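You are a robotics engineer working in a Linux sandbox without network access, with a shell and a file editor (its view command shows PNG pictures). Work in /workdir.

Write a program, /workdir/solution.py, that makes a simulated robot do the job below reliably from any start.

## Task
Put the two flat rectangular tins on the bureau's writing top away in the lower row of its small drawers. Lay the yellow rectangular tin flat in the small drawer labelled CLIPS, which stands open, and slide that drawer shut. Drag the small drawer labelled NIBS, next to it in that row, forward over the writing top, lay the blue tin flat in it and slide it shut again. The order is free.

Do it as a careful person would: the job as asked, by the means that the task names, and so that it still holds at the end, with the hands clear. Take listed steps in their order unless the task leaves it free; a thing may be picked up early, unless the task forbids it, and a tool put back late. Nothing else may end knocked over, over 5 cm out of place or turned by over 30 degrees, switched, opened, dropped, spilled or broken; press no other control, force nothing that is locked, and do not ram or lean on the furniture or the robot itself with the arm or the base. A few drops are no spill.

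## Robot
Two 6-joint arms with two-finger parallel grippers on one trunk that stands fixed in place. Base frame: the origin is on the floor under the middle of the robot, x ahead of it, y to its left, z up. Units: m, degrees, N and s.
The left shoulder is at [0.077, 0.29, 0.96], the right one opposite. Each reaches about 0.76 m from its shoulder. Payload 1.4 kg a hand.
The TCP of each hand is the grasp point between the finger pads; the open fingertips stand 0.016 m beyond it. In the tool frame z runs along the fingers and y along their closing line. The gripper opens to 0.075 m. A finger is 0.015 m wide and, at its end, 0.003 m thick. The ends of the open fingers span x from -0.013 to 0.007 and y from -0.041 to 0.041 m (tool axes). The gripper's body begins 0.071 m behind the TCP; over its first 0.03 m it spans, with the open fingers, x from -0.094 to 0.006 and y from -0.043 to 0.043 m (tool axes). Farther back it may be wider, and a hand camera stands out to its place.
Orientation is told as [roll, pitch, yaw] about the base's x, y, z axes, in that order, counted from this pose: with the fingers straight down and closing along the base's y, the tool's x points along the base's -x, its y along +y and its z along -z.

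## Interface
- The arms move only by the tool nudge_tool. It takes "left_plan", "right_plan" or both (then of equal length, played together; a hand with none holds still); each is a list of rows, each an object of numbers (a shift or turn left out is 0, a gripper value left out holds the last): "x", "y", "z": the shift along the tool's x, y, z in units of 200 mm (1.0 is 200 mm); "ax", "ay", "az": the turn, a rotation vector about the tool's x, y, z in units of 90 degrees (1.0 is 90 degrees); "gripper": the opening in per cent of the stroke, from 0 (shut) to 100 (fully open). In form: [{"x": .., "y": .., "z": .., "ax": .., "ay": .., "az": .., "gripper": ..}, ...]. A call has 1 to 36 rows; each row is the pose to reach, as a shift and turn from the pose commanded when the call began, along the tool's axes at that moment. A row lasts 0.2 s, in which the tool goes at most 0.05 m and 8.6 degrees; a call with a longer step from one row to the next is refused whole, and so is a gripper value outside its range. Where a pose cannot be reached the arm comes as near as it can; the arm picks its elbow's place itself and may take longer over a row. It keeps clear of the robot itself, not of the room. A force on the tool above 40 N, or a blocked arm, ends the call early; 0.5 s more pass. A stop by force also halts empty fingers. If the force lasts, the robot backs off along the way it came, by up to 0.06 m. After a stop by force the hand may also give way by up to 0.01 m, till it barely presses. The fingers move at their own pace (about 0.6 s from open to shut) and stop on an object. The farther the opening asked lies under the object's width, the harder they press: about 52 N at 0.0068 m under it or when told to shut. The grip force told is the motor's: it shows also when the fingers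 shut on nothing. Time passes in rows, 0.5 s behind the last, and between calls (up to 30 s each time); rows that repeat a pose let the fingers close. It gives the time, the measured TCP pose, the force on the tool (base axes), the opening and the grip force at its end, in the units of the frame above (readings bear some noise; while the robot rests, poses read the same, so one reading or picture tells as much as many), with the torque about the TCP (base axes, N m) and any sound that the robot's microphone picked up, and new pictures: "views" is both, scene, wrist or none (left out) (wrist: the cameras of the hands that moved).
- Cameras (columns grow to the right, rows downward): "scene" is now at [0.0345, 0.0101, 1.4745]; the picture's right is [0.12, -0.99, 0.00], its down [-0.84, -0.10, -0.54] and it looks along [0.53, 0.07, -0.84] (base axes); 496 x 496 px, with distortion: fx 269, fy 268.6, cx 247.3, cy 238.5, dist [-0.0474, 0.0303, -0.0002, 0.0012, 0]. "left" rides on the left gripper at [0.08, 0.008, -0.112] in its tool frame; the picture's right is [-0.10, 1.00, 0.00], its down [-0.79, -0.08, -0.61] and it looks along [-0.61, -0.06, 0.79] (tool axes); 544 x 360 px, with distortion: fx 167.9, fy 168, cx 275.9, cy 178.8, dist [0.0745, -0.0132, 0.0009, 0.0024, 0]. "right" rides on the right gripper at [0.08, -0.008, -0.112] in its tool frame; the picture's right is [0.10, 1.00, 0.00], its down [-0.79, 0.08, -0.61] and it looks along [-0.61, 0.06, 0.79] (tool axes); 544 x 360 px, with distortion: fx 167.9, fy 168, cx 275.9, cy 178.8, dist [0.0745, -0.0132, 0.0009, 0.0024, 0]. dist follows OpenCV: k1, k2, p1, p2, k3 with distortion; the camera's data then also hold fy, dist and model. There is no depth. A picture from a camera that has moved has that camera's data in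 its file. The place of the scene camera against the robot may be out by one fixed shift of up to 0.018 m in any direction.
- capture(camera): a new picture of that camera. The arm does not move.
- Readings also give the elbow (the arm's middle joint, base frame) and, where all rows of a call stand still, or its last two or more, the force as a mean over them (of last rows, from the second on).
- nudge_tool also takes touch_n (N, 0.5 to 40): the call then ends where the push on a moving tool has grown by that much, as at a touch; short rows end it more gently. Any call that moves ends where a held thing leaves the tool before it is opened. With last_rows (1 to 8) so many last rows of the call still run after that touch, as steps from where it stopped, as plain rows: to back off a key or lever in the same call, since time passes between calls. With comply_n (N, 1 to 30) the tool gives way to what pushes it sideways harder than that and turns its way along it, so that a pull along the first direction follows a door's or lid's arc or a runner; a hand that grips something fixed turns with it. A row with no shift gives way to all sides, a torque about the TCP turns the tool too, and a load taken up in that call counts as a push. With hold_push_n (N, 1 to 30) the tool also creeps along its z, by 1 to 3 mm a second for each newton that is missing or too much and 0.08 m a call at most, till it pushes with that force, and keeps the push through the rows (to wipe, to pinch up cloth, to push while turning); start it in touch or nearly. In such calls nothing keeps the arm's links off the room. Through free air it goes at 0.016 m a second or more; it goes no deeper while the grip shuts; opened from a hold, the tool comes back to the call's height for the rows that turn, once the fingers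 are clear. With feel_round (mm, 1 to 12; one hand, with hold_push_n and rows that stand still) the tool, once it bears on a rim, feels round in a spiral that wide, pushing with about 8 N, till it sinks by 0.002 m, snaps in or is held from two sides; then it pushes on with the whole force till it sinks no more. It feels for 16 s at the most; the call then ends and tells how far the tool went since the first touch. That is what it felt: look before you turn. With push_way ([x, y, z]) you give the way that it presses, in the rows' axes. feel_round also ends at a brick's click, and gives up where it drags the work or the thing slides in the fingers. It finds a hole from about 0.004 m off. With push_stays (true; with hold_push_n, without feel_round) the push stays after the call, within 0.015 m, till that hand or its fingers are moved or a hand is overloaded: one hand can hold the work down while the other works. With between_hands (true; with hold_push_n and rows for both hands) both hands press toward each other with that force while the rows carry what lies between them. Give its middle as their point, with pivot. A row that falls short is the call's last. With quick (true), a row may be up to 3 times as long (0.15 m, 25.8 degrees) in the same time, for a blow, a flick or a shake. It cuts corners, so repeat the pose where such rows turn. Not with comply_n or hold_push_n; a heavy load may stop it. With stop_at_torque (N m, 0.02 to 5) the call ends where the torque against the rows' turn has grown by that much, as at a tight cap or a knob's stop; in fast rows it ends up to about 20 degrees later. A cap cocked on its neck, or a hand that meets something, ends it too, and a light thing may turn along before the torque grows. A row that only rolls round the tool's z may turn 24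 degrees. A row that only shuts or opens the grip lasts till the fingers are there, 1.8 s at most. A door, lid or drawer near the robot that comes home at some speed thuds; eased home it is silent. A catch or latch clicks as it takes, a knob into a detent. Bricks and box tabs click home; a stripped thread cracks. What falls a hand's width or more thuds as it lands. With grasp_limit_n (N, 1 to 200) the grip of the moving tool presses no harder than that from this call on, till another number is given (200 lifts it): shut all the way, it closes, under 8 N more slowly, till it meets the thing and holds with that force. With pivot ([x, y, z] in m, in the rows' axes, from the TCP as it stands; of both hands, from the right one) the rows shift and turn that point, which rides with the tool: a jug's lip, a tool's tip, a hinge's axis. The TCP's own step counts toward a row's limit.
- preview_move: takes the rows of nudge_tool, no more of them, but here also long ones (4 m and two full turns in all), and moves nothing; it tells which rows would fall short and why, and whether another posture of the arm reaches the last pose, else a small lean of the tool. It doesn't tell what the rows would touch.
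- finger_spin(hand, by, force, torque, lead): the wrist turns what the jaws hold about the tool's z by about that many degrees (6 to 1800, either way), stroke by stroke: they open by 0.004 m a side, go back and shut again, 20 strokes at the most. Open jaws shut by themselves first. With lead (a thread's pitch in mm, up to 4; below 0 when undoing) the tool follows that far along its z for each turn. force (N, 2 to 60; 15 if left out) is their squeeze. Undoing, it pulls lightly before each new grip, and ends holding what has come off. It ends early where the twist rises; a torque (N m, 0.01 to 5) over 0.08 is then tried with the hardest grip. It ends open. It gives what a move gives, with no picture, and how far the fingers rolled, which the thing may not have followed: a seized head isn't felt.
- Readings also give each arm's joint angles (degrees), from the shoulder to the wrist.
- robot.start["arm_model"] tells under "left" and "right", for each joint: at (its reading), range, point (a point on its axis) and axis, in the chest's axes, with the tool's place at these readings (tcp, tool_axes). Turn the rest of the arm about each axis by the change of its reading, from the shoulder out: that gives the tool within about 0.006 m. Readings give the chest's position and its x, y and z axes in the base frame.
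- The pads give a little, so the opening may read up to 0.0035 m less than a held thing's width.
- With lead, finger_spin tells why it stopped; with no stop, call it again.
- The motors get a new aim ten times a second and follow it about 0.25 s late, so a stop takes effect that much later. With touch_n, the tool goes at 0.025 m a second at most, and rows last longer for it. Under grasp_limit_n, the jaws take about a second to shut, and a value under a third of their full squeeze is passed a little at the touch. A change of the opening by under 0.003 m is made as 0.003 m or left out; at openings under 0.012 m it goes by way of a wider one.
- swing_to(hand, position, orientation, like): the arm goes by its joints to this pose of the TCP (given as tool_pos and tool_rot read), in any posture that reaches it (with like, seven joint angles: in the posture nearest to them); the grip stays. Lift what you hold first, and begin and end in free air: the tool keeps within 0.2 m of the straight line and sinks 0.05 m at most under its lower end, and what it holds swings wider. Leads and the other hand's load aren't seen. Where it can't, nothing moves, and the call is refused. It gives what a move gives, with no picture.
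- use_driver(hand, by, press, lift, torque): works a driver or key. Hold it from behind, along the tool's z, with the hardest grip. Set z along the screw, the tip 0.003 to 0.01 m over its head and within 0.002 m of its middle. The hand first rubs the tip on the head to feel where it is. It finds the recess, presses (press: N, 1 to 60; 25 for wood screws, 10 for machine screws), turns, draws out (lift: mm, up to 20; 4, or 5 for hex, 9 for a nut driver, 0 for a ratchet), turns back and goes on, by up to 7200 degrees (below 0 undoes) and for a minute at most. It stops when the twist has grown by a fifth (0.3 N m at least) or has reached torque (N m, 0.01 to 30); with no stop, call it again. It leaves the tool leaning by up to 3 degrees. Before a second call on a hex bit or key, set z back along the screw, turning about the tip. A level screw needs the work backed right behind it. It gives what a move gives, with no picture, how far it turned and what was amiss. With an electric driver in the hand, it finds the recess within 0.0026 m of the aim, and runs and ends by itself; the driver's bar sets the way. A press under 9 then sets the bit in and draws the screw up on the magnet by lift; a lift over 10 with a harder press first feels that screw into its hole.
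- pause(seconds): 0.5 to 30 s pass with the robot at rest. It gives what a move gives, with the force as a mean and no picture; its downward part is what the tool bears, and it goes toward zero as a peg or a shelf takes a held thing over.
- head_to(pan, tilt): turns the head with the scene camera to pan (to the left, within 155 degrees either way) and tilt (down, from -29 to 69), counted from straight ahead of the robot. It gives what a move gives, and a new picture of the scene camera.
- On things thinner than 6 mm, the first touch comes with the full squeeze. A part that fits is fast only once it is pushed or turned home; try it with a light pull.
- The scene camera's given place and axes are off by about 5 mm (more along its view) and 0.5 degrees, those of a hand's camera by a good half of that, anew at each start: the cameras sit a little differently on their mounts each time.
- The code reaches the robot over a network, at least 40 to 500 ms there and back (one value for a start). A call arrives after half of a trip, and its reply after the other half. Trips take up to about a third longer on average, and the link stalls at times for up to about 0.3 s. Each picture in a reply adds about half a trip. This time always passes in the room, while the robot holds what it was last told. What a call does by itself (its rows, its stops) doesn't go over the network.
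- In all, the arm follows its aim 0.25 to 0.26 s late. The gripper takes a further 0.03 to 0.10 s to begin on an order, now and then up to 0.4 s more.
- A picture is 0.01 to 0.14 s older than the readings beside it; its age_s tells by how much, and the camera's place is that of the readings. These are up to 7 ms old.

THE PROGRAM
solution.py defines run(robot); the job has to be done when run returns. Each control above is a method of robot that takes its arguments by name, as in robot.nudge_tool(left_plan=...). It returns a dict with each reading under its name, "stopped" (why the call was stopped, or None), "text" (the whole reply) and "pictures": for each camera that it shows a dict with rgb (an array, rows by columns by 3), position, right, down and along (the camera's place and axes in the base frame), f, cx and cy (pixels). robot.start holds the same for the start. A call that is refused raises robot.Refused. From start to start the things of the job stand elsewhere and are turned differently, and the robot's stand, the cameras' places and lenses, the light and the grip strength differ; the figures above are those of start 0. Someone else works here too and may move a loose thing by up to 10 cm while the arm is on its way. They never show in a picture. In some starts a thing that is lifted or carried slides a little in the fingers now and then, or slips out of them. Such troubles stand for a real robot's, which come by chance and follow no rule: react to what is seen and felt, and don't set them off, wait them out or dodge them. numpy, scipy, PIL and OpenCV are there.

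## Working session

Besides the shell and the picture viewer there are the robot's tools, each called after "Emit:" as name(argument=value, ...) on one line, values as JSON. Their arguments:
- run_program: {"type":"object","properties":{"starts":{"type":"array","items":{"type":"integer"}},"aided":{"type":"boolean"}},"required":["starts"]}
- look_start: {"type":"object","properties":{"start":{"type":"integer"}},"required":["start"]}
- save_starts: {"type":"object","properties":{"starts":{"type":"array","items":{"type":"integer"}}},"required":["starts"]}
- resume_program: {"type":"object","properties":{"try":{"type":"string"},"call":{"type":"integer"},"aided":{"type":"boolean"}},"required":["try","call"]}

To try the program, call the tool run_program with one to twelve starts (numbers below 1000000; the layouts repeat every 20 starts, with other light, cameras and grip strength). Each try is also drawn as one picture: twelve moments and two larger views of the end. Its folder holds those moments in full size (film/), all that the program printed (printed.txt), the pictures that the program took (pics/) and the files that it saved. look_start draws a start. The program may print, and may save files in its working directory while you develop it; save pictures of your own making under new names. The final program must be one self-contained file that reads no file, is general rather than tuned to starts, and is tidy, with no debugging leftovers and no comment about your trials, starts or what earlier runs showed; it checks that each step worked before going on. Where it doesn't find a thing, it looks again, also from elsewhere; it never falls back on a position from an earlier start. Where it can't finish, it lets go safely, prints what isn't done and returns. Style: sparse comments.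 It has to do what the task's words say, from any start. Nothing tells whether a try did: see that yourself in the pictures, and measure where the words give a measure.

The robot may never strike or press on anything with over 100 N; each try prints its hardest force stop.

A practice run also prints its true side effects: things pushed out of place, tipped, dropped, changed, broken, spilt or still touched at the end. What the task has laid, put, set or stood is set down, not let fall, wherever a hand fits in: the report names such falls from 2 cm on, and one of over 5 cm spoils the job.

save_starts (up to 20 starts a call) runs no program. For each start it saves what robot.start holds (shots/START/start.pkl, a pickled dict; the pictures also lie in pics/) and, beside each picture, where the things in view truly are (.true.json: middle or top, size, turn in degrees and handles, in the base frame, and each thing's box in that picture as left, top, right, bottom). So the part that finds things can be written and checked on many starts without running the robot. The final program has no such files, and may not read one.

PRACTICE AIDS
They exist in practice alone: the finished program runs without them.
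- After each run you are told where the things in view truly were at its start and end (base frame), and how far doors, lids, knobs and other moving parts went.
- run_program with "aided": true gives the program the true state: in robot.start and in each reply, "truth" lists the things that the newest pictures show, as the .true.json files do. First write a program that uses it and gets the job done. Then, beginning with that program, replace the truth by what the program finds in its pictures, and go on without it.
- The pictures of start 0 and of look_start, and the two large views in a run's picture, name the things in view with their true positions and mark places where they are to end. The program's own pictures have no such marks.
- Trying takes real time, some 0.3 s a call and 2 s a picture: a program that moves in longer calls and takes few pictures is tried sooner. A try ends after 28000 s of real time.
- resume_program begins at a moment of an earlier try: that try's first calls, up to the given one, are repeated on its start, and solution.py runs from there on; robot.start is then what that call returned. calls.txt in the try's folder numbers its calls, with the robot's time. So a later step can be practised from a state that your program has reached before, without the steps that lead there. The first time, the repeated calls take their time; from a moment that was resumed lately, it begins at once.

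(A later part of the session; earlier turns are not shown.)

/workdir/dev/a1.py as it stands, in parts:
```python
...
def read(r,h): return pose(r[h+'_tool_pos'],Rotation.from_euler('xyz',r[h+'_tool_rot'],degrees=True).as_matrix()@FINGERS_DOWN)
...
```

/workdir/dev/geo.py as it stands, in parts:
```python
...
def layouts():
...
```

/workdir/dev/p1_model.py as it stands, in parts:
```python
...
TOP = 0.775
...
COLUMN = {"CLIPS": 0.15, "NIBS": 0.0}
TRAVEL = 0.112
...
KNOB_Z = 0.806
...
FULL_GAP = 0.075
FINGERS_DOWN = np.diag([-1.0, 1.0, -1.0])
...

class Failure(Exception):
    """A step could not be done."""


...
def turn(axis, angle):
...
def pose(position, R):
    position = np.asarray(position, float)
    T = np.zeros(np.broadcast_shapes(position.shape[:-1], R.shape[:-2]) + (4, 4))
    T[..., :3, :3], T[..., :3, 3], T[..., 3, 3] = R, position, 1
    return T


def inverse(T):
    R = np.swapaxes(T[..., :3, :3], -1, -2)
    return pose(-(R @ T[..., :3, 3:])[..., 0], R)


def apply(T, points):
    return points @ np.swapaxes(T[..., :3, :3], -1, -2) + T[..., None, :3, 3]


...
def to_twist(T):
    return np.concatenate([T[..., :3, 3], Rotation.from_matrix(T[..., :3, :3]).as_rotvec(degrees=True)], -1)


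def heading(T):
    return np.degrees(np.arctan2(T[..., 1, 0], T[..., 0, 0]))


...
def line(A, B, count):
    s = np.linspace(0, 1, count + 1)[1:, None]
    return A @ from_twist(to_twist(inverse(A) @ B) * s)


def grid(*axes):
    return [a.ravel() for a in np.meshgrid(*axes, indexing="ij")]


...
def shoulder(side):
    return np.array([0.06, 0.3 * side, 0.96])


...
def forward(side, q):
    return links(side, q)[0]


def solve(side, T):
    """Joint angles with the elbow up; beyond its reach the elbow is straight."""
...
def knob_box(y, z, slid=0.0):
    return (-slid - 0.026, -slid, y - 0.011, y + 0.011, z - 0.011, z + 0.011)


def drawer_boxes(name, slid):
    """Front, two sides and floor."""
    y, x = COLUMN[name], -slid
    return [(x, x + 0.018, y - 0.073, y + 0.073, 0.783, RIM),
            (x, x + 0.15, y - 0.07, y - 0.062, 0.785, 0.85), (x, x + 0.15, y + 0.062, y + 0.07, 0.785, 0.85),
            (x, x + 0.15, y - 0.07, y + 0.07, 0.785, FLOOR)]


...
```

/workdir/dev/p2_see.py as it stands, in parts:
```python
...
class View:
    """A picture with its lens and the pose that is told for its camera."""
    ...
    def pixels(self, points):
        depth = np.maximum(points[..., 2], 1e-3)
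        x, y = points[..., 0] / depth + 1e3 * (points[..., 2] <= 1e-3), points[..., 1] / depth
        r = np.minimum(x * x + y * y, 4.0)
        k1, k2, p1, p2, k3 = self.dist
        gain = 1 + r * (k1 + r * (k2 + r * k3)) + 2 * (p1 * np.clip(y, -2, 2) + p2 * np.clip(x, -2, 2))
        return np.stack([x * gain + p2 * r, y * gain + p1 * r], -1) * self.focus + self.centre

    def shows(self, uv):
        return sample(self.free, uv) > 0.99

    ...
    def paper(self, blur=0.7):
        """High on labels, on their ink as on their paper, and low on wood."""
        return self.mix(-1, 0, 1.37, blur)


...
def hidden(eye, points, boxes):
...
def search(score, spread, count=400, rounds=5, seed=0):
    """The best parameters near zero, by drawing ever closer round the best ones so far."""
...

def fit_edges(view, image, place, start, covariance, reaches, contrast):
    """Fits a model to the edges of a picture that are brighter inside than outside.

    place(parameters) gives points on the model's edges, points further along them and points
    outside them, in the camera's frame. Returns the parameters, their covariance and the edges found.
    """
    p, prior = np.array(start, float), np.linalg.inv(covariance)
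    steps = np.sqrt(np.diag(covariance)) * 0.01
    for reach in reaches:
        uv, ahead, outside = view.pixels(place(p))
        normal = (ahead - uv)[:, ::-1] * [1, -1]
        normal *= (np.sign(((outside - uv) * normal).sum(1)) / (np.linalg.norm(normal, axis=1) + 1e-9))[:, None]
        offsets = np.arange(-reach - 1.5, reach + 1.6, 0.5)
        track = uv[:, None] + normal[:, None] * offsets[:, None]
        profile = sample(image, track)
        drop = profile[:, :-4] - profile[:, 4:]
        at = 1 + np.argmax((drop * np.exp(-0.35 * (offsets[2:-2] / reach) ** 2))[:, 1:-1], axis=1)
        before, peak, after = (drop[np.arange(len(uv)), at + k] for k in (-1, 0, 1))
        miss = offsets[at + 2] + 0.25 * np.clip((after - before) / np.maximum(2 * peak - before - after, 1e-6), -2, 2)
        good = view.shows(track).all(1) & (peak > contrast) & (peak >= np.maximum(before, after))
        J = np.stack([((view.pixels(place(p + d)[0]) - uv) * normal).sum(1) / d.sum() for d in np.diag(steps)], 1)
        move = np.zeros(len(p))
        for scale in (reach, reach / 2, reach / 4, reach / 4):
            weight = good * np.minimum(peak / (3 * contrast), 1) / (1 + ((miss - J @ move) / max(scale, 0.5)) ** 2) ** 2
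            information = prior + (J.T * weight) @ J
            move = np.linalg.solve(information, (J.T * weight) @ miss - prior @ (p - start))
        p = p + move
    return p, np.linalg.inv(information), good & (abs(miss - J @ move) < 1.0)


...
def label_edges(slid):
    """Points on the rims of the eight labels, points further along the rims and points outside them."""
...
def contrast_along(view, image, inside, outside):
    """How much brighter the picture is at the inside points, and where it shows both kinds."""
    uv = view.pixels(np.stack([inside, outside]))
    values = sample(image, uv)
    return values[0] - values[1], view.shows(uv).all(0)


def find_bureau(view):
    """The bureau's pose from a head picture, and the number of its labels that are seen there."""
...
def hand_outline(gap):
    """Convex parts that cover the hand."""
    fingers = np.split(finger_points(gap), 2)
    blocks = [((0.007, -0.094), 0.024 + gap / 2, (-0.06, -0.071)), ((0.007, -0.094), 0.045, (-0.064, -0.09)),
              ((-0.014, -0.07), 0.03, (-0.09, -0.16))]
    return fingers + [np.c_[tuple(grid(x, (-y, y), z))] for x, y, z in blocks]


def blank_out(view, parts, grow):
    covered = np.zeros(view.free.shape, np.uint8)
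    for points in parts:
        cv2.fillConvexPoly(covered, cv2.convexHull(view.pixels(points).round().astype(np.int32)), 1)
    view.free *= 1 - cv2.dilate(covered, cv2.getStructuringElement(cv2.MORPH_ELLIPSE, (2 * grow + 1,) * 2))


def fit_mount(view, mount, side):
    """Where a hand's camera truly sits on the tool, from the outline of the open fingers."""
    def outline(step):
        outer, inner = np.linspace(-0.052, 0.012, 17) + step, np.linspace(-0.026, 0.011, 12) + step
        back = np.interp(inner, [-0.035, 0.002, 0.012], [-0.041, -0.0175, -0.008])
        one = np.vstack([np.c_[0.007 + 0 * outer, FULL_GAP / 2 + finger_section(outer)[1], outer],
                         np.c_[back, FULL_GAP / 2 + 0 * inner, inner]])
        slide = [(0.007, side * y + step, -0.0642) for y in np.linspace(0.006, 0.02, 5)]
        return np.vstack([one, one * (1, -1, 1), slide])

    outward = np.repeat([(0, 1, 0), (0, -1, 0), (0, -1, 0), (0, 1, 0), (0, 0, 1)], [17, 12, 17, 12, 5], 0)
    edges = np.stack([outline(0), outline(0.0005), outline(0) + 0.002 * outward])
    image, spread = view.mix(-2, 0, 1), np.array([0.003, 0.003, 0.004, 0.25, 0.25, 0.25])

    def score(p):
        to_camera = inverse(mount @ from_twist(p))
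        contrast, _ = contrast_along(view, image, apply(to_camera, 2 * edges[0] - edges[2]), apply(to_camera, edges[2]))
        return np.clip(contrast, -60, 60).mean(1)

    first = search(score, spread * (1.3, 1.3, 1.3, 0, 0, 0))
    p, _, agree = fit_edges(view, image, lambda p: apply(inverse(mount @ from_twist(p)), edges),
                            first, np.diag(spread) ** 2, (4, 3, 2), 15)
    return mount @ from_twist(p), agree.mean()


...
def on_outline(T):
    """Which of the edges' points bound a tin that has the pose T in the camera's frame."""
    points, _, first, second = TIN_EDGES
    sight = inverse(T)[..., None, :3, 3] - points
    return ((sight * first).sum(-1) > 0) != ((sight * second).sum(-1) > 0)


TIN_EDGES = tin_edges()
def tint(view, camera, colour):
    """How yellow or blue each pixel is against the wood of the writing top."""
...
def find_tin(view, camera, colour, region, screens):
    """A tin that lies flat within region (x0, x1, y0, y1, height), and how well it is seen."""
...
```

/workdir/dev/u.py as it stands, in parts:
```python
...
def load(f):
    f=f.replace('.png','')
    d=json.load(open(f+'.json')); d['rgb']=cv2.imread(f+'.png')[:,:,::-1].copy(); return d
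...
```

```bash
cd /workdir/dev && cat >> p2_see.py <<'E'


def drawer_opening(view, camera, name, screens):
    """How far a drawer stands out, from its label; None where the label isn't seen well."""
    image, index = view.paper(), list(COLUMN).index(name)
    edges = label_edges((0, 0)).reshape(3, 8, -1, 3)[:, index]
    slid = np.arange(-0.002, TRAVEL + 0.006, 0.001)
    rims, beside = (e - slid[:, None, None] * (1, 0, 0) for e in edges[::2])
    contrast, seen = contrast_along(view, image, *apply(inverse(camera), np.stack([2 * rims - beside, beside])))
    seen &= ~hidden(camera[:3, 3], rims.reshape(-1, 3), screens).reshape(seen.shape)
    best = np.argmax((np.clip(contrast, -20, 20) * seen).sum(1))
    if seen[best].mean() < 0.4:
        return None
    p, doubt, agree = fit_edges(view, image, lambda p: apply(inverse(camera), edges[:, seen[best]] - p * (1, 0, 0)),
                                slid[[best]], np.array([[0.005 ** 2]]), (3, 2), 6)
    return float(p[0]) if agree.mean() > 0.7 and doubt[0, 0] < 0.001 ** 2 else None
E
cat > p3_arm.py <<'E'
from p2_see import *  # BUILD-DROP


# ---------------------------------------------------------------- the arms

class Arm:
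    """Moves one arm by its joints and keeps track of where its hand truly is."""

    def __init__(self, robot, name):
        self.robot, self.name, self.side = robot, name, 1 if name == "left" else -1
        self.note(robot.start)
        self.command = self.reading.copy()
        self.lag = np.zeros((2, 6))
        self.bureau = np.eye(4)
        self.errors = np.zeros(10)
        self.doubt = np.diag([1.0, 1.0, 1.2, 2.5, 2.5, 2.0, 0.016, 0.016, 0.0015, 0.8]) ** 2
        self.held = None
        self.mount, self.mount_fit = inverse(self.reading) @ View(robot.start["pictures"][name]).T, 0.0
        self.told_mount = self.mount
        self.calibrate(robot.start["pictures"][name])

    def note(self, reply):
        R = Rotation.from_euler("xyz", reply[self.name + "_tool_rot"], degrees=True).as_matrix()
        self.reading = pose(reply[self.name + "_tool_pos"], R @ FINGERS_DOWN)
        self.q = solve(self.side, self.reading)
        self.gap = reply[self.name + "_finger_gap"]

    def calibrate(self, picture):
        if self.mount_fit < 0.85 and self.gap > FULL_GAP - 0.001:
            mount, fit = fit_mount(View(picture), self.told_mount, self.side)
            if fit > self.mount_fit:
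                self.mount, self.mount_fit = mount, fit

    def frame(self, errors):
        """The bureau's pose in the base frame; errors holds six joint offsets and four corrections of that pose."""
        return self.bureau @ pose(errors[..., 6:9], turn(2, errors[..., 9]))

    def tool(self, q=None):
        return inverse(self.frame(self.errors)) @ forward(self.side, (self.q if q is None else q) + self.errors[:6])

    def joints(self, T):
        return solve(self.side, self.frame(self.errors) @ T) - self.errors[:6]

    def trailing(self, q, way):
        """How far friction keeps the joints behind their command when they move that way."""
        reach = np.linalg.norm(forward(self.side, q)[..., :2, 3] - shoulder(self.side)[:2], axis=-1)[..., None]
        friction = np.array([0.2, 0.05, 0.45, 0.35, 0.35, 0.3]) + reach * (0, 1.1, 0, 0, 0, 0)
        return np.array([0, -0.05, -0.2, 0, 0, 0]) + way * friction + np.where(way > 0, *self.lag)

    def send(self, poses, gap=None, **options):
        for first in range(0, len(poses), 36):
            part = poses[first:first + 36]
            twists = to_twist(inverse(self.command) @ part) / ((0.2,) * 3 + (90,) * 3)
            rows = [dict(zip(("x", "y", "z", "ax", "ay", "az"), map(float, twist))) for twist in twists]
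            if gap is not None:
                rows[0]["gripper"] = float(np.clip(100 * gap / FULL_GAP, 0, 100))
            reply = self.robot.nudge_tool(**{self.name + "_plan": rows}, views="none", **options)
            self.note(reply)
            trace("send", self, reply)  # BUILD-DROP
            if reply["stopped"]:
                passed = np.concatenate([line(A, B, 10) for A, B in zip([self.command, *part], part)])
                self.command = passed[np.argmin(travel(passed, self.reading))]
                return reply["stopped"]
            self.command = part[-1]
        return None

    def follow(self, path, step=0.025, gap=None, free=True, **options):
        """Goes through joint poses, at step metres a row, slowly at both ends. Returns why it was stopped."""
        corners = np.vstack([self.q, path])
        fine = resample(corners, np.linspace(0, len(corners) - 1, 20 * len(corners)))
        poses = forward(self.side, fine)
        gone = np.append(0, np.cumsum(travel(poses[:-1], poses[1:]) + 1e-9))
        count = int(np.ceil(gone[-1] / step)) + 3
        pace = np.minimum(np.minimum(np.arange(1, count + 1) / 2, np.arange(count, 0, -1) / 3.5), 1)
        Q = resample(fine, np.interp(np.cumsum(pace) / pace.sum() * gone[-1], gone, np.arange(len(fine))))
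        lead, turned, way, commands = solve(self.side, self.command) - self.q, self.q, np.zeros(6), []
        for q in np.vstack([Q, Q[-1], Q[-1]]):
            moves = abs(q - turned) > 0.06
            way, turned = np.where(moves, np.sign(q - turned), way), np.where(moves, q, turned)
            change = np.where(way != 0, self.trailing(q, way) - lead, 0)
            lead = lead + np.clip(change, -0.7, 0.7)
            commands.append(q + lead)
        stopped = self.send(forward(self.side, np.array(commands)), gap, **options)
        if free and not stopped:
            self.lag += 0.85 * np.clip(Q[-1] - self.q, -1.5, 1.5) * [way > 0, way < 0]
            self.lag = np.clip(self.lag, -2.5, 2.5)
        trace("follow", self, Q[-1], way)  # BUILD-DROP
        return stopped

    def settle(self, q, within=0.0015):
        for _ in range(3):
            if travel(forward(self.side, q), self.reading) < within:
                break
            self.follow([q], 0.005)

    def grip(self, gap, force=25):
        return self.send(self.command[None], gap, grasp_limit_n=force)

    def picture(self):
        picture = self.robot.capture(camera=self.name)["pictures"][self.name]
        self.calibrate(picture)
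        view = View(picture)
        blank_out(view, [apply(inverse(self.mount), part) for part in hand_outline(self.gap)], 3)
        return view

    def correct(self, view, slid, screens):
        """Improves the joint offsets and the bureau's pose from the labels in view."""
        self.doubt[:6, :6] += np.eye(6) * 0.15 ** 2
        edges, camera = label_edges(slid), self.tool() @ self.mount
        edges = edges[:, ~hidden(camera[:3, 3], edges[0], screens)]
        if view.shows(view.pixels(apply(inverse(camera), edges[0]))).sum() < 15:
            return False

        def to_camera(p):
            return inverse(forward(self.side, self.q + p[..., :6]) @ self.mount) @ self.frame(p)

        root, image = np.linalg.cholesky(self.doubt), view.paper(1.0)

        def score(z):
            T = to_camera(self.errors + z @ root.T)
            contrast, seen = contrast_along(view, image, apply(T, 2 * edges[0] - edges[2]), apply(T, edges[2]))
            return (np.clip(contrast, -30, 30) * seen).sum(1) - 12 * (z ** 2).sum(1)

        first = self.errors + search(score, np.ones(10), 600, 7) @ root.T
        errors, doubt, agree = fit_edges(view, view.paper(), lambda p: apply(to_camera(p), edges),
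                                         self.errors, self.doubt, (3, 2, 2), 6, first)
        seen = view.shows(view.pixels(apply(to_camera(errors), edges[0]))).sum()
        trace("correct", self, errors, agree.sum(), seen)  # BUILD-DROP
        if agree.sum() < max(15, 0.5 * seen):
            return False
        self.errors, self.doubt = errors, doubt
        return True
E
python3 - <<'E'
s=open('p2_see.py').read()
s=s.replace("def fit_edges(view, image, place, start, covariance, reaches, contrast):","def fit_edges(view, image, place, start, covariance, reaches, contrast, first=None):")
s=s.replace("p, prior = np.array(start, float), np.linalg.inv(covariance)","p, prior = np.array(start if first is None else first, float), np.linalg.inv(covariance)")
s=s.replace("""                            first, np.diag(spread) ** 2, (4, 3, 2), 15)""","""                            np.zeros(6), np.diag(spread) ** 2, (4, 3, 2), 15, first)""")
open('p2_see.py','w').write(s)
s=open('p1_model.py').read()
s=s.replace('''def grid(*axes):''','''def travel(A, B):
    """The size of a move in metres; a turn of 5 degrees counts like 0.02 m."""
    twist = to_twist(inverse(A) @ B)
    return np.maximum(np.linalg.norm(twist[..., :3], axis=-1), 0.004 * np.linalg.norm(twist[..., 3:], axis=-1))


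def resample(rows, at):
    first = np.minimum(at.astype(int), rows.shape[-2] - 2)
    return rows[..., first, :] + (rows[..., first + 1, :] - rows[..., first, :]) * (at - first)[:, None]


def grid(*axes):''')
s=s.replace("class Failure(Exception):","from tracing import trace  # BUILD-DROP\nclass Failure(Exception):")
open('p1_model.py','w').write(s)
E
cat > tracing.py <<'E'
import numpy as np,time
ON=[False]; LOG=[]
def trace(kind,*a):
    if not ON[0]: return
    import p1_model as m
    np.set_printoptions(suppress=True,linewidth=220,precision=1)
    f=open('trace.txt','a')
    def P(*x): print(*x,file=f)
    if kind=='send':
        arm,r=a; arm.reply=r
        if r['stopped']: P('  STOP',r['stopped'][:150])
        t=[l for l in r['text'].split('\n') if 'sound' in l.lower() or 'heard' in l.lower() or 'fell short' in l]
        if t: P('  TEXT',t)
    elif kind=='follow':
        arm,q,way=a; r=arm.reply
        P('  %s t%.0f'%(arm.name[0],r['clock']),'at',arm.tool()[:3,3]*1000,'err',(arm.tool()-arm.tool(q))[:3,3]*1000,'q',arm.q.round(),'dq',arm.q-q,''.join('-0+'[int(w)+1] for w in way),'F',r[arm.name+'_contact_force'],'gap',arm.gap)
    elif kind=='correct':
        arm,e,n,seen=a; old=arm.errors; T=arm.tool(); arm.errors=e; T2=arm.tool(); arm.errors=old
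        P('  fix %d/%d'%(n,seen),'moves tip by',(T2-T)[:3,3]*1000)
    else: P(kind,*a)
    f.close()
E
cat > a7.py <<'E'
import pickle,time,geo,sys
from p3_arm import *
import tracing
np.set_printoptions(suppress=True,linewidth=200,precision=1)
Ls=geo.layouts()
class R: pass
for s in (0,1,8,11,12,19):
    i,log=pickle.load(open(f'../runs/006_start{s}/log.pkl','rb')); L=Ls[s]; rb=R(); rb.start=log[0]
    B=find_bureau(View([r for r in log if 'scene' in r['pictures']][-1]['pictures']['scene']))[0]
    A={h:Arm(rb,h) for h in('left','right')}
    for a in A.values(): a.bureau=B
    print(s,[round(a.mount_fit,2) for a in A.values()])
    for r in log[1:]:
        h=r.get('hand')
        if h is None or h not in r['pictures'] or 'scene' in r['pictures']: continue
        a=A[h]; a.note(r); rb.capture=lambda camera:r; t=time.time(); v=a.picture(); T=a.tool()
        scr=drawer_boxes('CLIPS',TRAVEL)[:3]
        ok=a.correct(v,(TRAVEL,0),scr); C=a.tool()@a.mount
        o=f'  {h[0]} {int(ok)} {(a.tool()-T)[:3,3]*1000}'.ljust(26)
        for n in COLUMN:
            d=drawer_opening(v,C,n,[] if n=='CLIPS' else scr); o+=' %6s'%('-' if d is None else round(d*1000,1))
        for c in('yellow','blue'):
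            T,w=find_tin(v,C,c,(-.285,0,-.395,.243,TOP),scr+[knob_box(.15,KNOB_Z,TRAVEL)]); p,yaw=L['tins'][c[0]]
            o+=(' | - ' if T is None else f' | {w:.2f} {(T[:2,3]-p[:2])*1000} {(heading(T)-yaw)%180-90:.1f}').ljust(30)
        print(o,'%.1fs'%(time.time()-t))
E
python3 a7.py
```

```text
0 [np.float64(0.84), np.float64(0.9)]
  l 1 [-2.3 -2.   4.6]          -    0.0 | -                           | -                           0.7s
  l 1 [-2.2 -0.3  1.5]          -      - | 0.71 [  96.1 -345.8] 30.8   | -                           0.8s
  l 1 [1.3 0.2 0.1]             -      - | -                           | -                           0.5s
  l 1 [-0.9 -1.4  0.5]      111.7      - | -                           | -                           0.6s
  l 1 [-0.4  0.9 -0.8]          -      - | -                           | -                           0.7s
  l 1 [ 0.5 -0.9  2.2]      111.2      - | -                           | -                           0.6s
  l 1 [ 0.5  2.2 -2.7]          -      - | -                           | -                           0.6s
  l 1 [ 0.5 -0.   0.7]          -      - | -                           | -                           0.6s
  r 1 [-4.2  0.1  1.4]          -      - | -                           | -                           0.5s
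  r 1 [-1.   0.9 -0.3]      111.8   -0.1 | -                           | -                           0.5s
  r 1 [ 2.2 -3.6 -0.8]      111.9      - | -                           | -                           0.2s
  r 1 [-0.5  1.2 -0.3]          -      - | -                           | -                           0.9s
  r 1 [-0.1  3.2  1.7]      111.8      - | -                           | -                           0.6s
  r 1 [ 1.6 -3.8 -0. ]      111.7      - | -                           | -                           0.4s
  r 1 [-1.4  1.5 -0.8]      111.7      - | -                           | -                           0.3s
  r 1 [0.3 0.9 1.4]         112.2      - | -                           | -                           0.5s
1 [np.float64(0.76), np.float64(0.7)]
  r 1 [-2.9  4.8 -1.6]      111.6      - | -                           | -                           0.6s
  r 1 [1.  0.6 2.1]             -      - | -                           | -                           0.5s
  r 1 [-0.3 -2.3  0.1]      111.8      - | -                           | -                           0.6s
  r 1 [ 0.3 -0.2  0.3]          -      - | -                           | -                           0.7s
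  r 1 [-0.  -0.   0.2]      111.8    0.3 | -                           | -                           0.5s
  r 1 [-0.4  1.6 -0.6]      111.8      - | -                           | -                           0.6s
  r 1 [ 0.4 -1.9 -0.4]      111.6    0.1 | -                           | -                           0.5s
  r 1 [-0.2  1.4 -0.6]      112.1      - | -                           | -                           0.8s
  r 1 [ 0.7 -2.2 -0. ]      111.9   -0.3 | -                           | -                           0.5s
  r 1 [ 0.8 -0.5  0.9]      111.8    0.0 | -                           | -                           0.5s
  r 1 [-0.8  2.  -0.4]          -      - | -                           | -                           0.7s
  r 1 [ 0.7 -1.5  0.6]      111.8      - | -                           | -                           0.6s
  r 1 [-1.   2.8 -1.6]      111.8      - | -                           | -                           0.9s
  r 1 [-0.8 -1.6 -0.5]      112.3      - | -                           | -                           0.6s
8 [np.float64(0.84), np.float64(0.81)]
  r 0 [0. 0. 0.]                -      - | -                           | -                           0.2s
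  r 1 [-15.9 -11.4  -3.2]       -      - | -                           | -                           0.5s
  r 1 [ 3.  -0.3 -1.9]          -    0.0 | -                           | -                           0.3s
  r 1 [-0.5 -0.1 -0.5]      112.1      - | -                           | -                           0.5s
  r 1 [0.6 0.7 1.4]             -      - | -                           | -                           0.5s
  r 1 [-1.1  0.8 -0.4]          -      - | -                           | -                           0.6s
  r 1 [ 0.2  0.1 -1.4]          -      - | -                           | -                           0.5s
  r 1 [-0.4 -0.3  0.5]      111.2   -0.2 | -                           | -                           0.5s
  r 1 [1.2 0.1 0.5]         111.8      - | -                           | -                           0.2s
  r 1 [-1.5  0.8  0.3]      111.8   -0.1 | -                           | -                           0.3s
  r 1 [ 2.5 -0.6  2.1]          -      - | -                           | -                           0.6s
  r 0 [0. 0. 0.]                -      - | -                           | -                           0.2s
  r 1 [-2.6 -0.1 -2.5]          -   -0.1 | -                           | -                           0.6s
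  r 1 [0.8 0.4 0.5]             -      - | -                           | -                           0.6s
11 [np.float64(0.87), np.float64(0.87)]
  l 1 [-21.1 -25.1   1.4]   111.5      - | -                           | -                           0.5s
  l 1 [-2.2 -2.1  0.1]          -      - | -                           | -                           0.6s
  l 1 [1.9 1.7 0.4]             -      - | -                           | -                           0.5s
  l 1 [ 0.5 -0.5 -0.1]      110.6      - | -                           | -                           0.6s
  l 1 [-0.4  0.6 -1.1]          -      - | -                           | -                           0.5s
  l 1 [-0.3 -1.1  0.4]          -      - | -                           | -                           0.5s
  l 1 [ 1.3  2.1 -0.9]          -   -0.1 | -                           | -                           0.5s
  l 1 [-1.3 -1.9 -0.3]          -   -0.1 | -                           | -                           0.4s
  r 1 [-19.5 -29.5  -5.9]       -      - | -                           | -                           0.8s
  r 1 [-1.3  1.7 -0. ]      111.8      - | -                           | -                           0.6s
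  r 1 [-0.2 -1.1 -2.3]      111.7      - | -                           | -                           0.5s
  r 1 [-0.9  0.4  0.1]      111.4   -0.5 | -                           | -                           0.3s
  r 1 [ 0.6 -0.8 -0.1]      112.0      - | -                           | -                           0.3s
  r 1 [0.9 1.1 1.5]             -      - | -                           | -                           0.5s
  r 1 [-0.  -0.1 -0.3]      111.6      - | -                           | -                           0.6s
  r 1 [-0.7  0.6 -0.6]          -      - | -                           | -                           0.7s
12 [np.float64(0.89), np.float64(0.86)]
  l 1 [-3.8  1.   8.6]          -   -0.0 | -                           | -                           0.4s
  l 1 [ 0.4 -0.8  0.3]          -      - | -                           | -                           0.4s
  l 1 [-1.1 -1.8 -0.3]          -      - | -                           | -                           0.6s
  l 1 [ 1.9  3.2 -0.9]          -      - | -                           | -                           0.6s
  l 1 [-2.  -0.9 -2.3]          -      - | -                           | -                           0.7s
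  l 1 [-0.  -0.8  2.5]          -      - | -                           | -                           0.6s
  l 1 [ 0.4  1.7 -1.2]          -      - | -                           | -                           0.6s
  l 1 [-1.8 -3.2  1.2]          -      - | -                           | -                           0.7s
  r 1 [-2.9 -3.   2.7]      112.0      - | -                           | -                           0.5s
  r 1 [-1.4  0.4  4.3]      111.9   -0.2 | -                           | -                           0.6s
  r 1 [ 0.5 -0.7  0.6]      111.9      - | -                           | -                           0.8s
  r 1 [-0.1  1.   1.1]          -      - | -                           | -                           0.8s
  r 1 [ 0.7 -3.8 -4.1]      111.9      - | -                           | -                           0.5s
  r 1 [-0.6  1.1  0.5]          -      - | -                           | -                           0.2s
  r 0 [0. 0. 0.]                -      - | -                           | -                           0.8s
  r 0 [0. 0. 0.]                -      - | -                           | -                           0.3s
19 [np.float64(0.83), np.float64(0.79)]
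  r 1 [-19.8 -11.2  -5.9]   111.9      - | -                           | -                           0.6s
  r 1 [ 3.3 -1.8  0.2]          -      - | -                           | -                           1.0s
  r 1 [-1.7  0.4 -0.8]      111.7      - | -                           | -                           0.9s
  r 1 [ 0.8  0.1 -0.5]          -      - | -                           | -                           1.0s
  r 1 [ 1.1 -0.5  0.2]      111.8      - | -                           | -                           0.6s
  r 1 [-0.4  0.6  0.7]          -   -0.4 | -                           | -                           0.9s
  r 0 [0. 0. 0.]                -      - | -                           | 0.71 [ 5.3 17.1] -1.3       0.7s
  r 1 [0.1 1.9 0.8]             -      - | -                           | -                           1.1s
  r 1 [ 0.2 -1.1 -0.4]          -   -0.0 | -                           | -                           0.9s
  r 1 [ 1.8 -0.9 -0.4]      112.0      - | -                           | -                           0.4s
  r 1 [-0.1  0.2 -0.8]      111.9      - | -                           | -                           0.7s
  r 1 [-1.4  1.3  0.2]      111.7      - | -                           | -                           0.9s
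  r 1 [ 2.2 -0.3  0.7]      112.1      - | -                           | -                           0.4s
  r 1 [-1.2 -0.1 -0.5]      110.5      - | -                           | -                           0.9s
```

```bash
cd /workdir/dev && python3 - <<'E'
s=open('p2_see.py').read()
s=s.replace("""        at = 1 + np.argmax((drop * np.exp(-0.35 * (offsets[2:-2] / reach) ** 2))[:, 1:-1], axis=1)
""","""        peaks = drop[:, 1:-1] * (drop[:, 1:-1] >= np.maximum(drop[:, :-2], drop[:, 2:]))
        at = 1 + np.argmax(peaks * np.exp(-0.35 * (offsets[3:-3] / reach) ** 2), axis=1)
""")
open('p2_see.py','w').write(s)
E
cat > a8.py <<'E'
import pickle,time,geo,sys
from p3_arm import *
Ls=geo.layouts()
class R: pass
ims=[]
for s in (0,1):
    i,log=pickle.load(open(f'../runs/006_start{s}/log.pkl','rb')); L=Ls[s]; rb=R(); rb.start=log[0]
    A={h:Arm(rb,h) for h in('left','right')}
    for a in A.values(): a.bureau=pose(L['O'],L['Rb'])
    for r in log[1:]:
        h=r.get('hand')
        if h is None or h not in r['pictures'] or 'scene' in r['pictures']: continue
        a=A[h]; a.note(r); rb.capture=lambda camera:r; v=a.picture()
        a.correct(v,(TRAVEL,0),drawer_boxes('CLIPS',TRAVEL)[:3]); C=a.tool()@a.mount
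        for c in('yellow','blue'):
            p,yaw=L['tins'][c[0]]; T=inverse(C)@pose(p,turn(2,yaw+90)); uv=v.pixels(apply(T,TIN_EDGES[0]))[on_outline(T)]
            if not v.shows(uv).all(): continue
            m=uv.mean(0); k=3; M=np.array([[k,0,120-k*m[0]],[0,k,100-k*m[1]]])
            im=cv2.warpAffine(v.rgb[:,:,::-1].astype(np.uint8),M,(240,200),flags=cv2.INTER_CUBIC); t=cv2.warpAffine(np.clip(tint(v,C,c)*2.5+60,0,255).astype(np.uint8),M,(240,200),flags=cv2.INTER_CUBIC)
            for u in uv: cv2.circle(im,tuple(np.round(M@[*u,1]).astype(int)),1,(0,0,255),-1)
            ims.append(np.hstack([im,cv2.cvtColor(t,8)]))
ims=ims[::2][:20]
while len(ims)%4: ims.append(ims[0]*0)
cv2.imwrite('../m0.png',np.vstack([np.hstack(ims[j:j+4]) for j in range(0,len(ims),4)]))
E
python3 a8.py
```

```text
(no output)
```

View /workdir/m0.png

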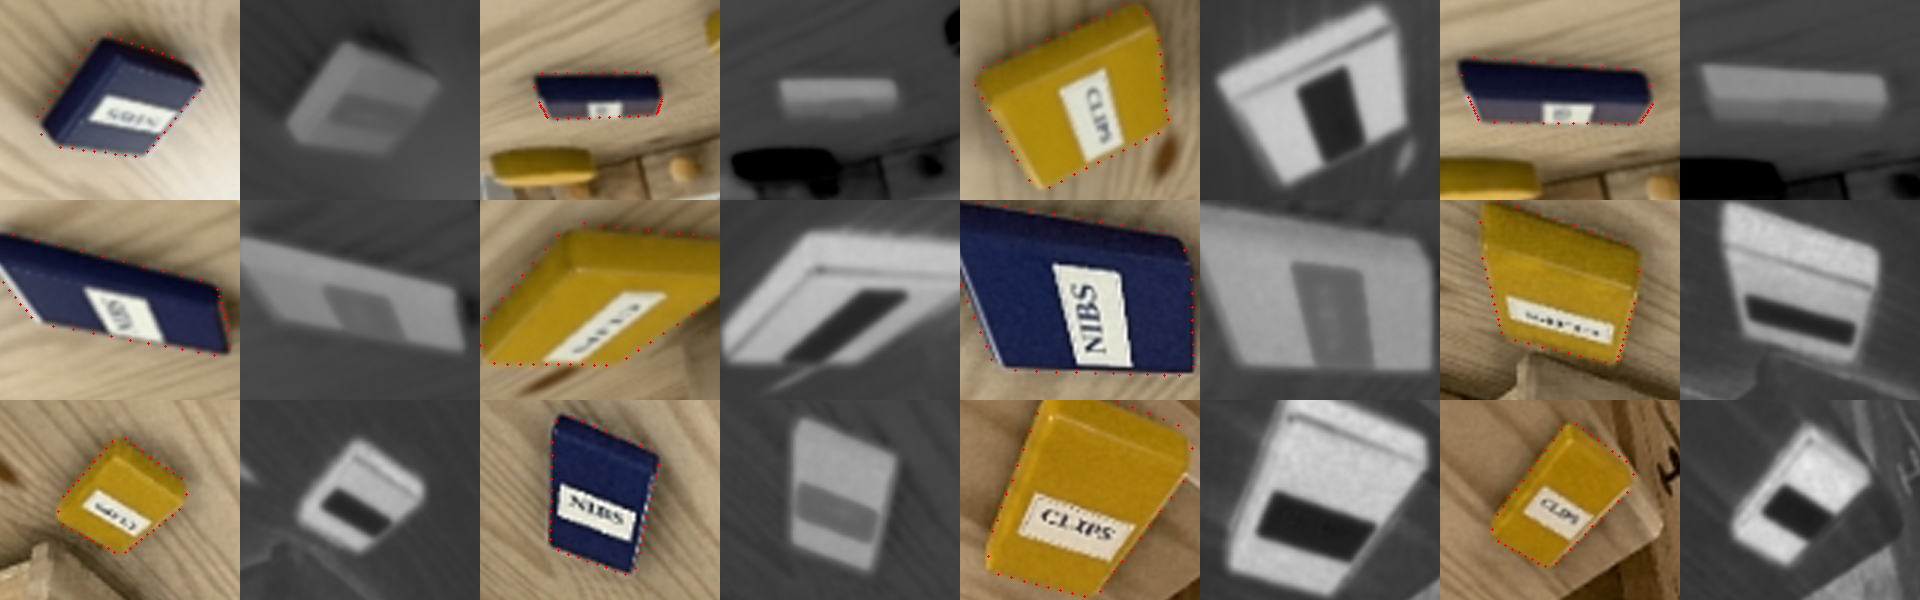

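```bash
cd /workdir/dev && cat > a9.py <<'E'
import pickle,time,geo,sys
import p2_see
from p3_arm import *
np.set_printoptions(suppress=True,linewidth=200,precision=4)
Ls=geo.layouts()
class R: pass
old=p2_see.fit_tin
def ft(*a):
    r=old(*a); print('     ',r); return r
p2_see.fit_tin=ft
for s in (0,):
    i,log=pickle.load(open(f'../runs/006_start{s}/log.pkl','rb')); L=Ls[s]; rb=R(); rb.start=log[0]
    A={h:Arm(rb,h) for h in('left','right')}
    for a in A.values(): a.bureau=pose(L['O'],L['Rb'])
    for r in log[1:12]:
        h=r.get('hand')
        if h is None or h not in r['pictures'] or 'scene' in r['pictures']: continue
        a=A[h]; a.note(r); rb.capture=lambda camera:r; v=a.picture()
        a.correct(v,(TRAVEL,0),drawer_boxes('CLIPS',TRAVEL)[:3]); C=a.tool()@a.mount
        print(find_tin(v,C,'blue',(-.285,0,-.395,.243,TOP),[])[1], L['tins']['b'])
E
python3 a9.py
```

```text
      (array([ 0.0063, -0.0244, 36.9849]), np.float64(0.47368421052631576), np.float64(1.0))
      (array([0.0004, 0.0004, 0.2666]), np.float64(0.4473684210526316), np.float64(1.0))
0.0 (array([-0.162, -0.059,  0.782]), np.float64(127.0))
      (array([ 0.0242, -0.028 , 34.745 ]), np.float64(0.5789473684210527), np.float64(1.0))
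      (array([-0.0021,  0.003 , -0.426 ]), np.float64(0.5526315789473685), np.float64(1.0))
0.0 (array([-0.162, -0.059,  0.782]), np.float64(127.0))
      (array([ 0.0064, -0.0048, 36.6119]), np.float64(0.5), np.float64(1.0))
      (array([-0.0001,  0.    , -0.0026]), np.float64(0.5), np.float64(1.0))
0.0 (array([-0.162, -0.059,  0.782]), np.float64(127.0))
      (array([ 0.0033, -0.0157, 35.1728]), np.float64(0.6551724137931034), np.float64(0.7105263157894737))
      (array([-0.0002,  0.0006, -1.0569]), np.float64(0.6206896551724138), np.float64(0.7368421052631579))
      (array([  -0.001 ,   -0.0101, -106.8034]), np.float64(0.3684210526315789), np.float64(1.0))
      (array([ 0.0016, -0.0004,  0.3694]), np.float64(0.39473684210526316), np.float64(1.0))
0.0 (array([-0.162, -0.059,  0.782]), np.float64(127.0))
      (array([ 0.0214, -0.0261, 37.4961]), np.float64(0.5789473684210527), np.float64(1.0))
      (array([-0.0027,  0.004 , -2.0152]), np.float64(0.3684210526315789), np.float64(1.0))
0.0 (array([-0.162, -0.059,  0.782]), np.float64(127.0))
      (array([ 0.0039, -0.005 , 30.1251]), np.float64(0.34210526315789475), np.float64(1.0))
      (array([-0.    ,  0.0003,  1.0733]), np.float64(0.42105263157894735), np.float64(1.0))
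0.0 (array([-0.162, -0.059,  0.782]), np.float64(127.0))
      (array([ 0.0068, -0.019 , 33.6226]), np.float64(0.47368421052631576), np.float64(1.0))
      (array([-0.0005,  0.0009, -1.5261]), np.float64(0.42105263157894735), np.float64(1.0))
0.0 (array([-0.162, -0.059,  0.782]), np.float64(127.0))
```

```bash
cd /workdir/dev && cat > a10.py <<'E'
import pickle,time,geo,sys
from p3_arm import *
np.set_printoptions(suppress=True,linewidth=200,precision=2)
Ls=geo.layouts()
class R: pass
res={'yellow':[],'blue':[]}
for s in (0,1,8,11,12,19):
    i,log=pickle.load(open(f'../runs/006_start{s}/log.pkl','rb')); L=Ls[s]; rb=R(); rb.start=log[0]
    A={h:Arm(rb,h) for h in('left','right')}
    for a in A.values(): a.bureau=pose(L['O'],L['Rb'])
    for r in log[1:]:
        h=r.get('hand')
        if h is None or h not in r['pictures'] or 'scene' in r['pictures']: continue
        a=A[h]; a.note(r); rb.capture=lambda camera:r; v=a.picture()
        if not a.correct(v,(TRAVEL,0),drawer_boxes('CLIPS',TRAVEL)[:3]): continue
        C=a.tool()@a.mount
        for c in('yellow','blue'):
            p,yaw=L['tins'][c[0]]; T=inverse(C)@pose(p,turn(2,yaw+90)); o=on_outline(T); P,al,f,sc=TIN_EDGES[:,o]
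            uv=v.pixels(apply(T,P))
            if not v.shows(uv).all() or np.linalg.norm(T[:3,3])>.2 or hidden(C[:3,3],apply(C@T,P),drawer_boxes('CLIPS',TRAVEL)).any(): continue
            E=np.stack([P,P+.002*al,P+.003*(f+sc)])
            q,cov,ag=fit_edges(v,tint(v,C,c),lambda q:apply(T,E*(1+q[3:]/TIN_HALF)+[q[0],q[1],0])@np.eye(3) if 0 else apply(T@pose((q[0],q[1],0),turn(2,q[2])),E+(f+sc)*q[3:]),np.zeros(6),np.diag([.004,.004,4,.003,.003,.003])**2,(4,3,2),3)
            res[c].append(np.r_[q*[1000,1000,1,1000,1000,1000],ag.mean()])
for c in res: r=np.array(res[c]); print(c,len(r),np.median(r,0),r.std(0))
E
python3 a10.py
```

```text
yellow 1 [-0.83  0.19 -0.15 -0.15 -1.12 -1.27  0.92] [0. 0. 0. 0. 0. 0. 0.]
blue 3 [-0.02 -0.96 -0.11 -1.06 -1.04 -0.67  0.92] [0.48 1.41 0.44 0.14 0.67 0.32 0.09]
```

```bash
cd /workdir/dev && sed -i 's/np.linalg.norm(T\[:3,3\])>.2 or/np.linalg.norm(T[:3,3])>.3 or/; s/drawer_boxes(.CLIPS.,TRAVEL)).any(): continue/drawer_boxes("CLIPS",TRAVEL)[:3]).any(): continue/' a10.py && python3 a10.py
```

```text
yellow 22 [ 0.15 -0.59  0.21 -0.77 -0.83 -0.69  0.89] [0.58 1.09 0.47 0.49 0.36 0.32 0.05]
blue 23 [ 0.01  0.05 -0.   -1.14 -0.98 -1.1   0.97] [0.87 1.2  0.31 0.48 0.67 0.66 0.09]
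```

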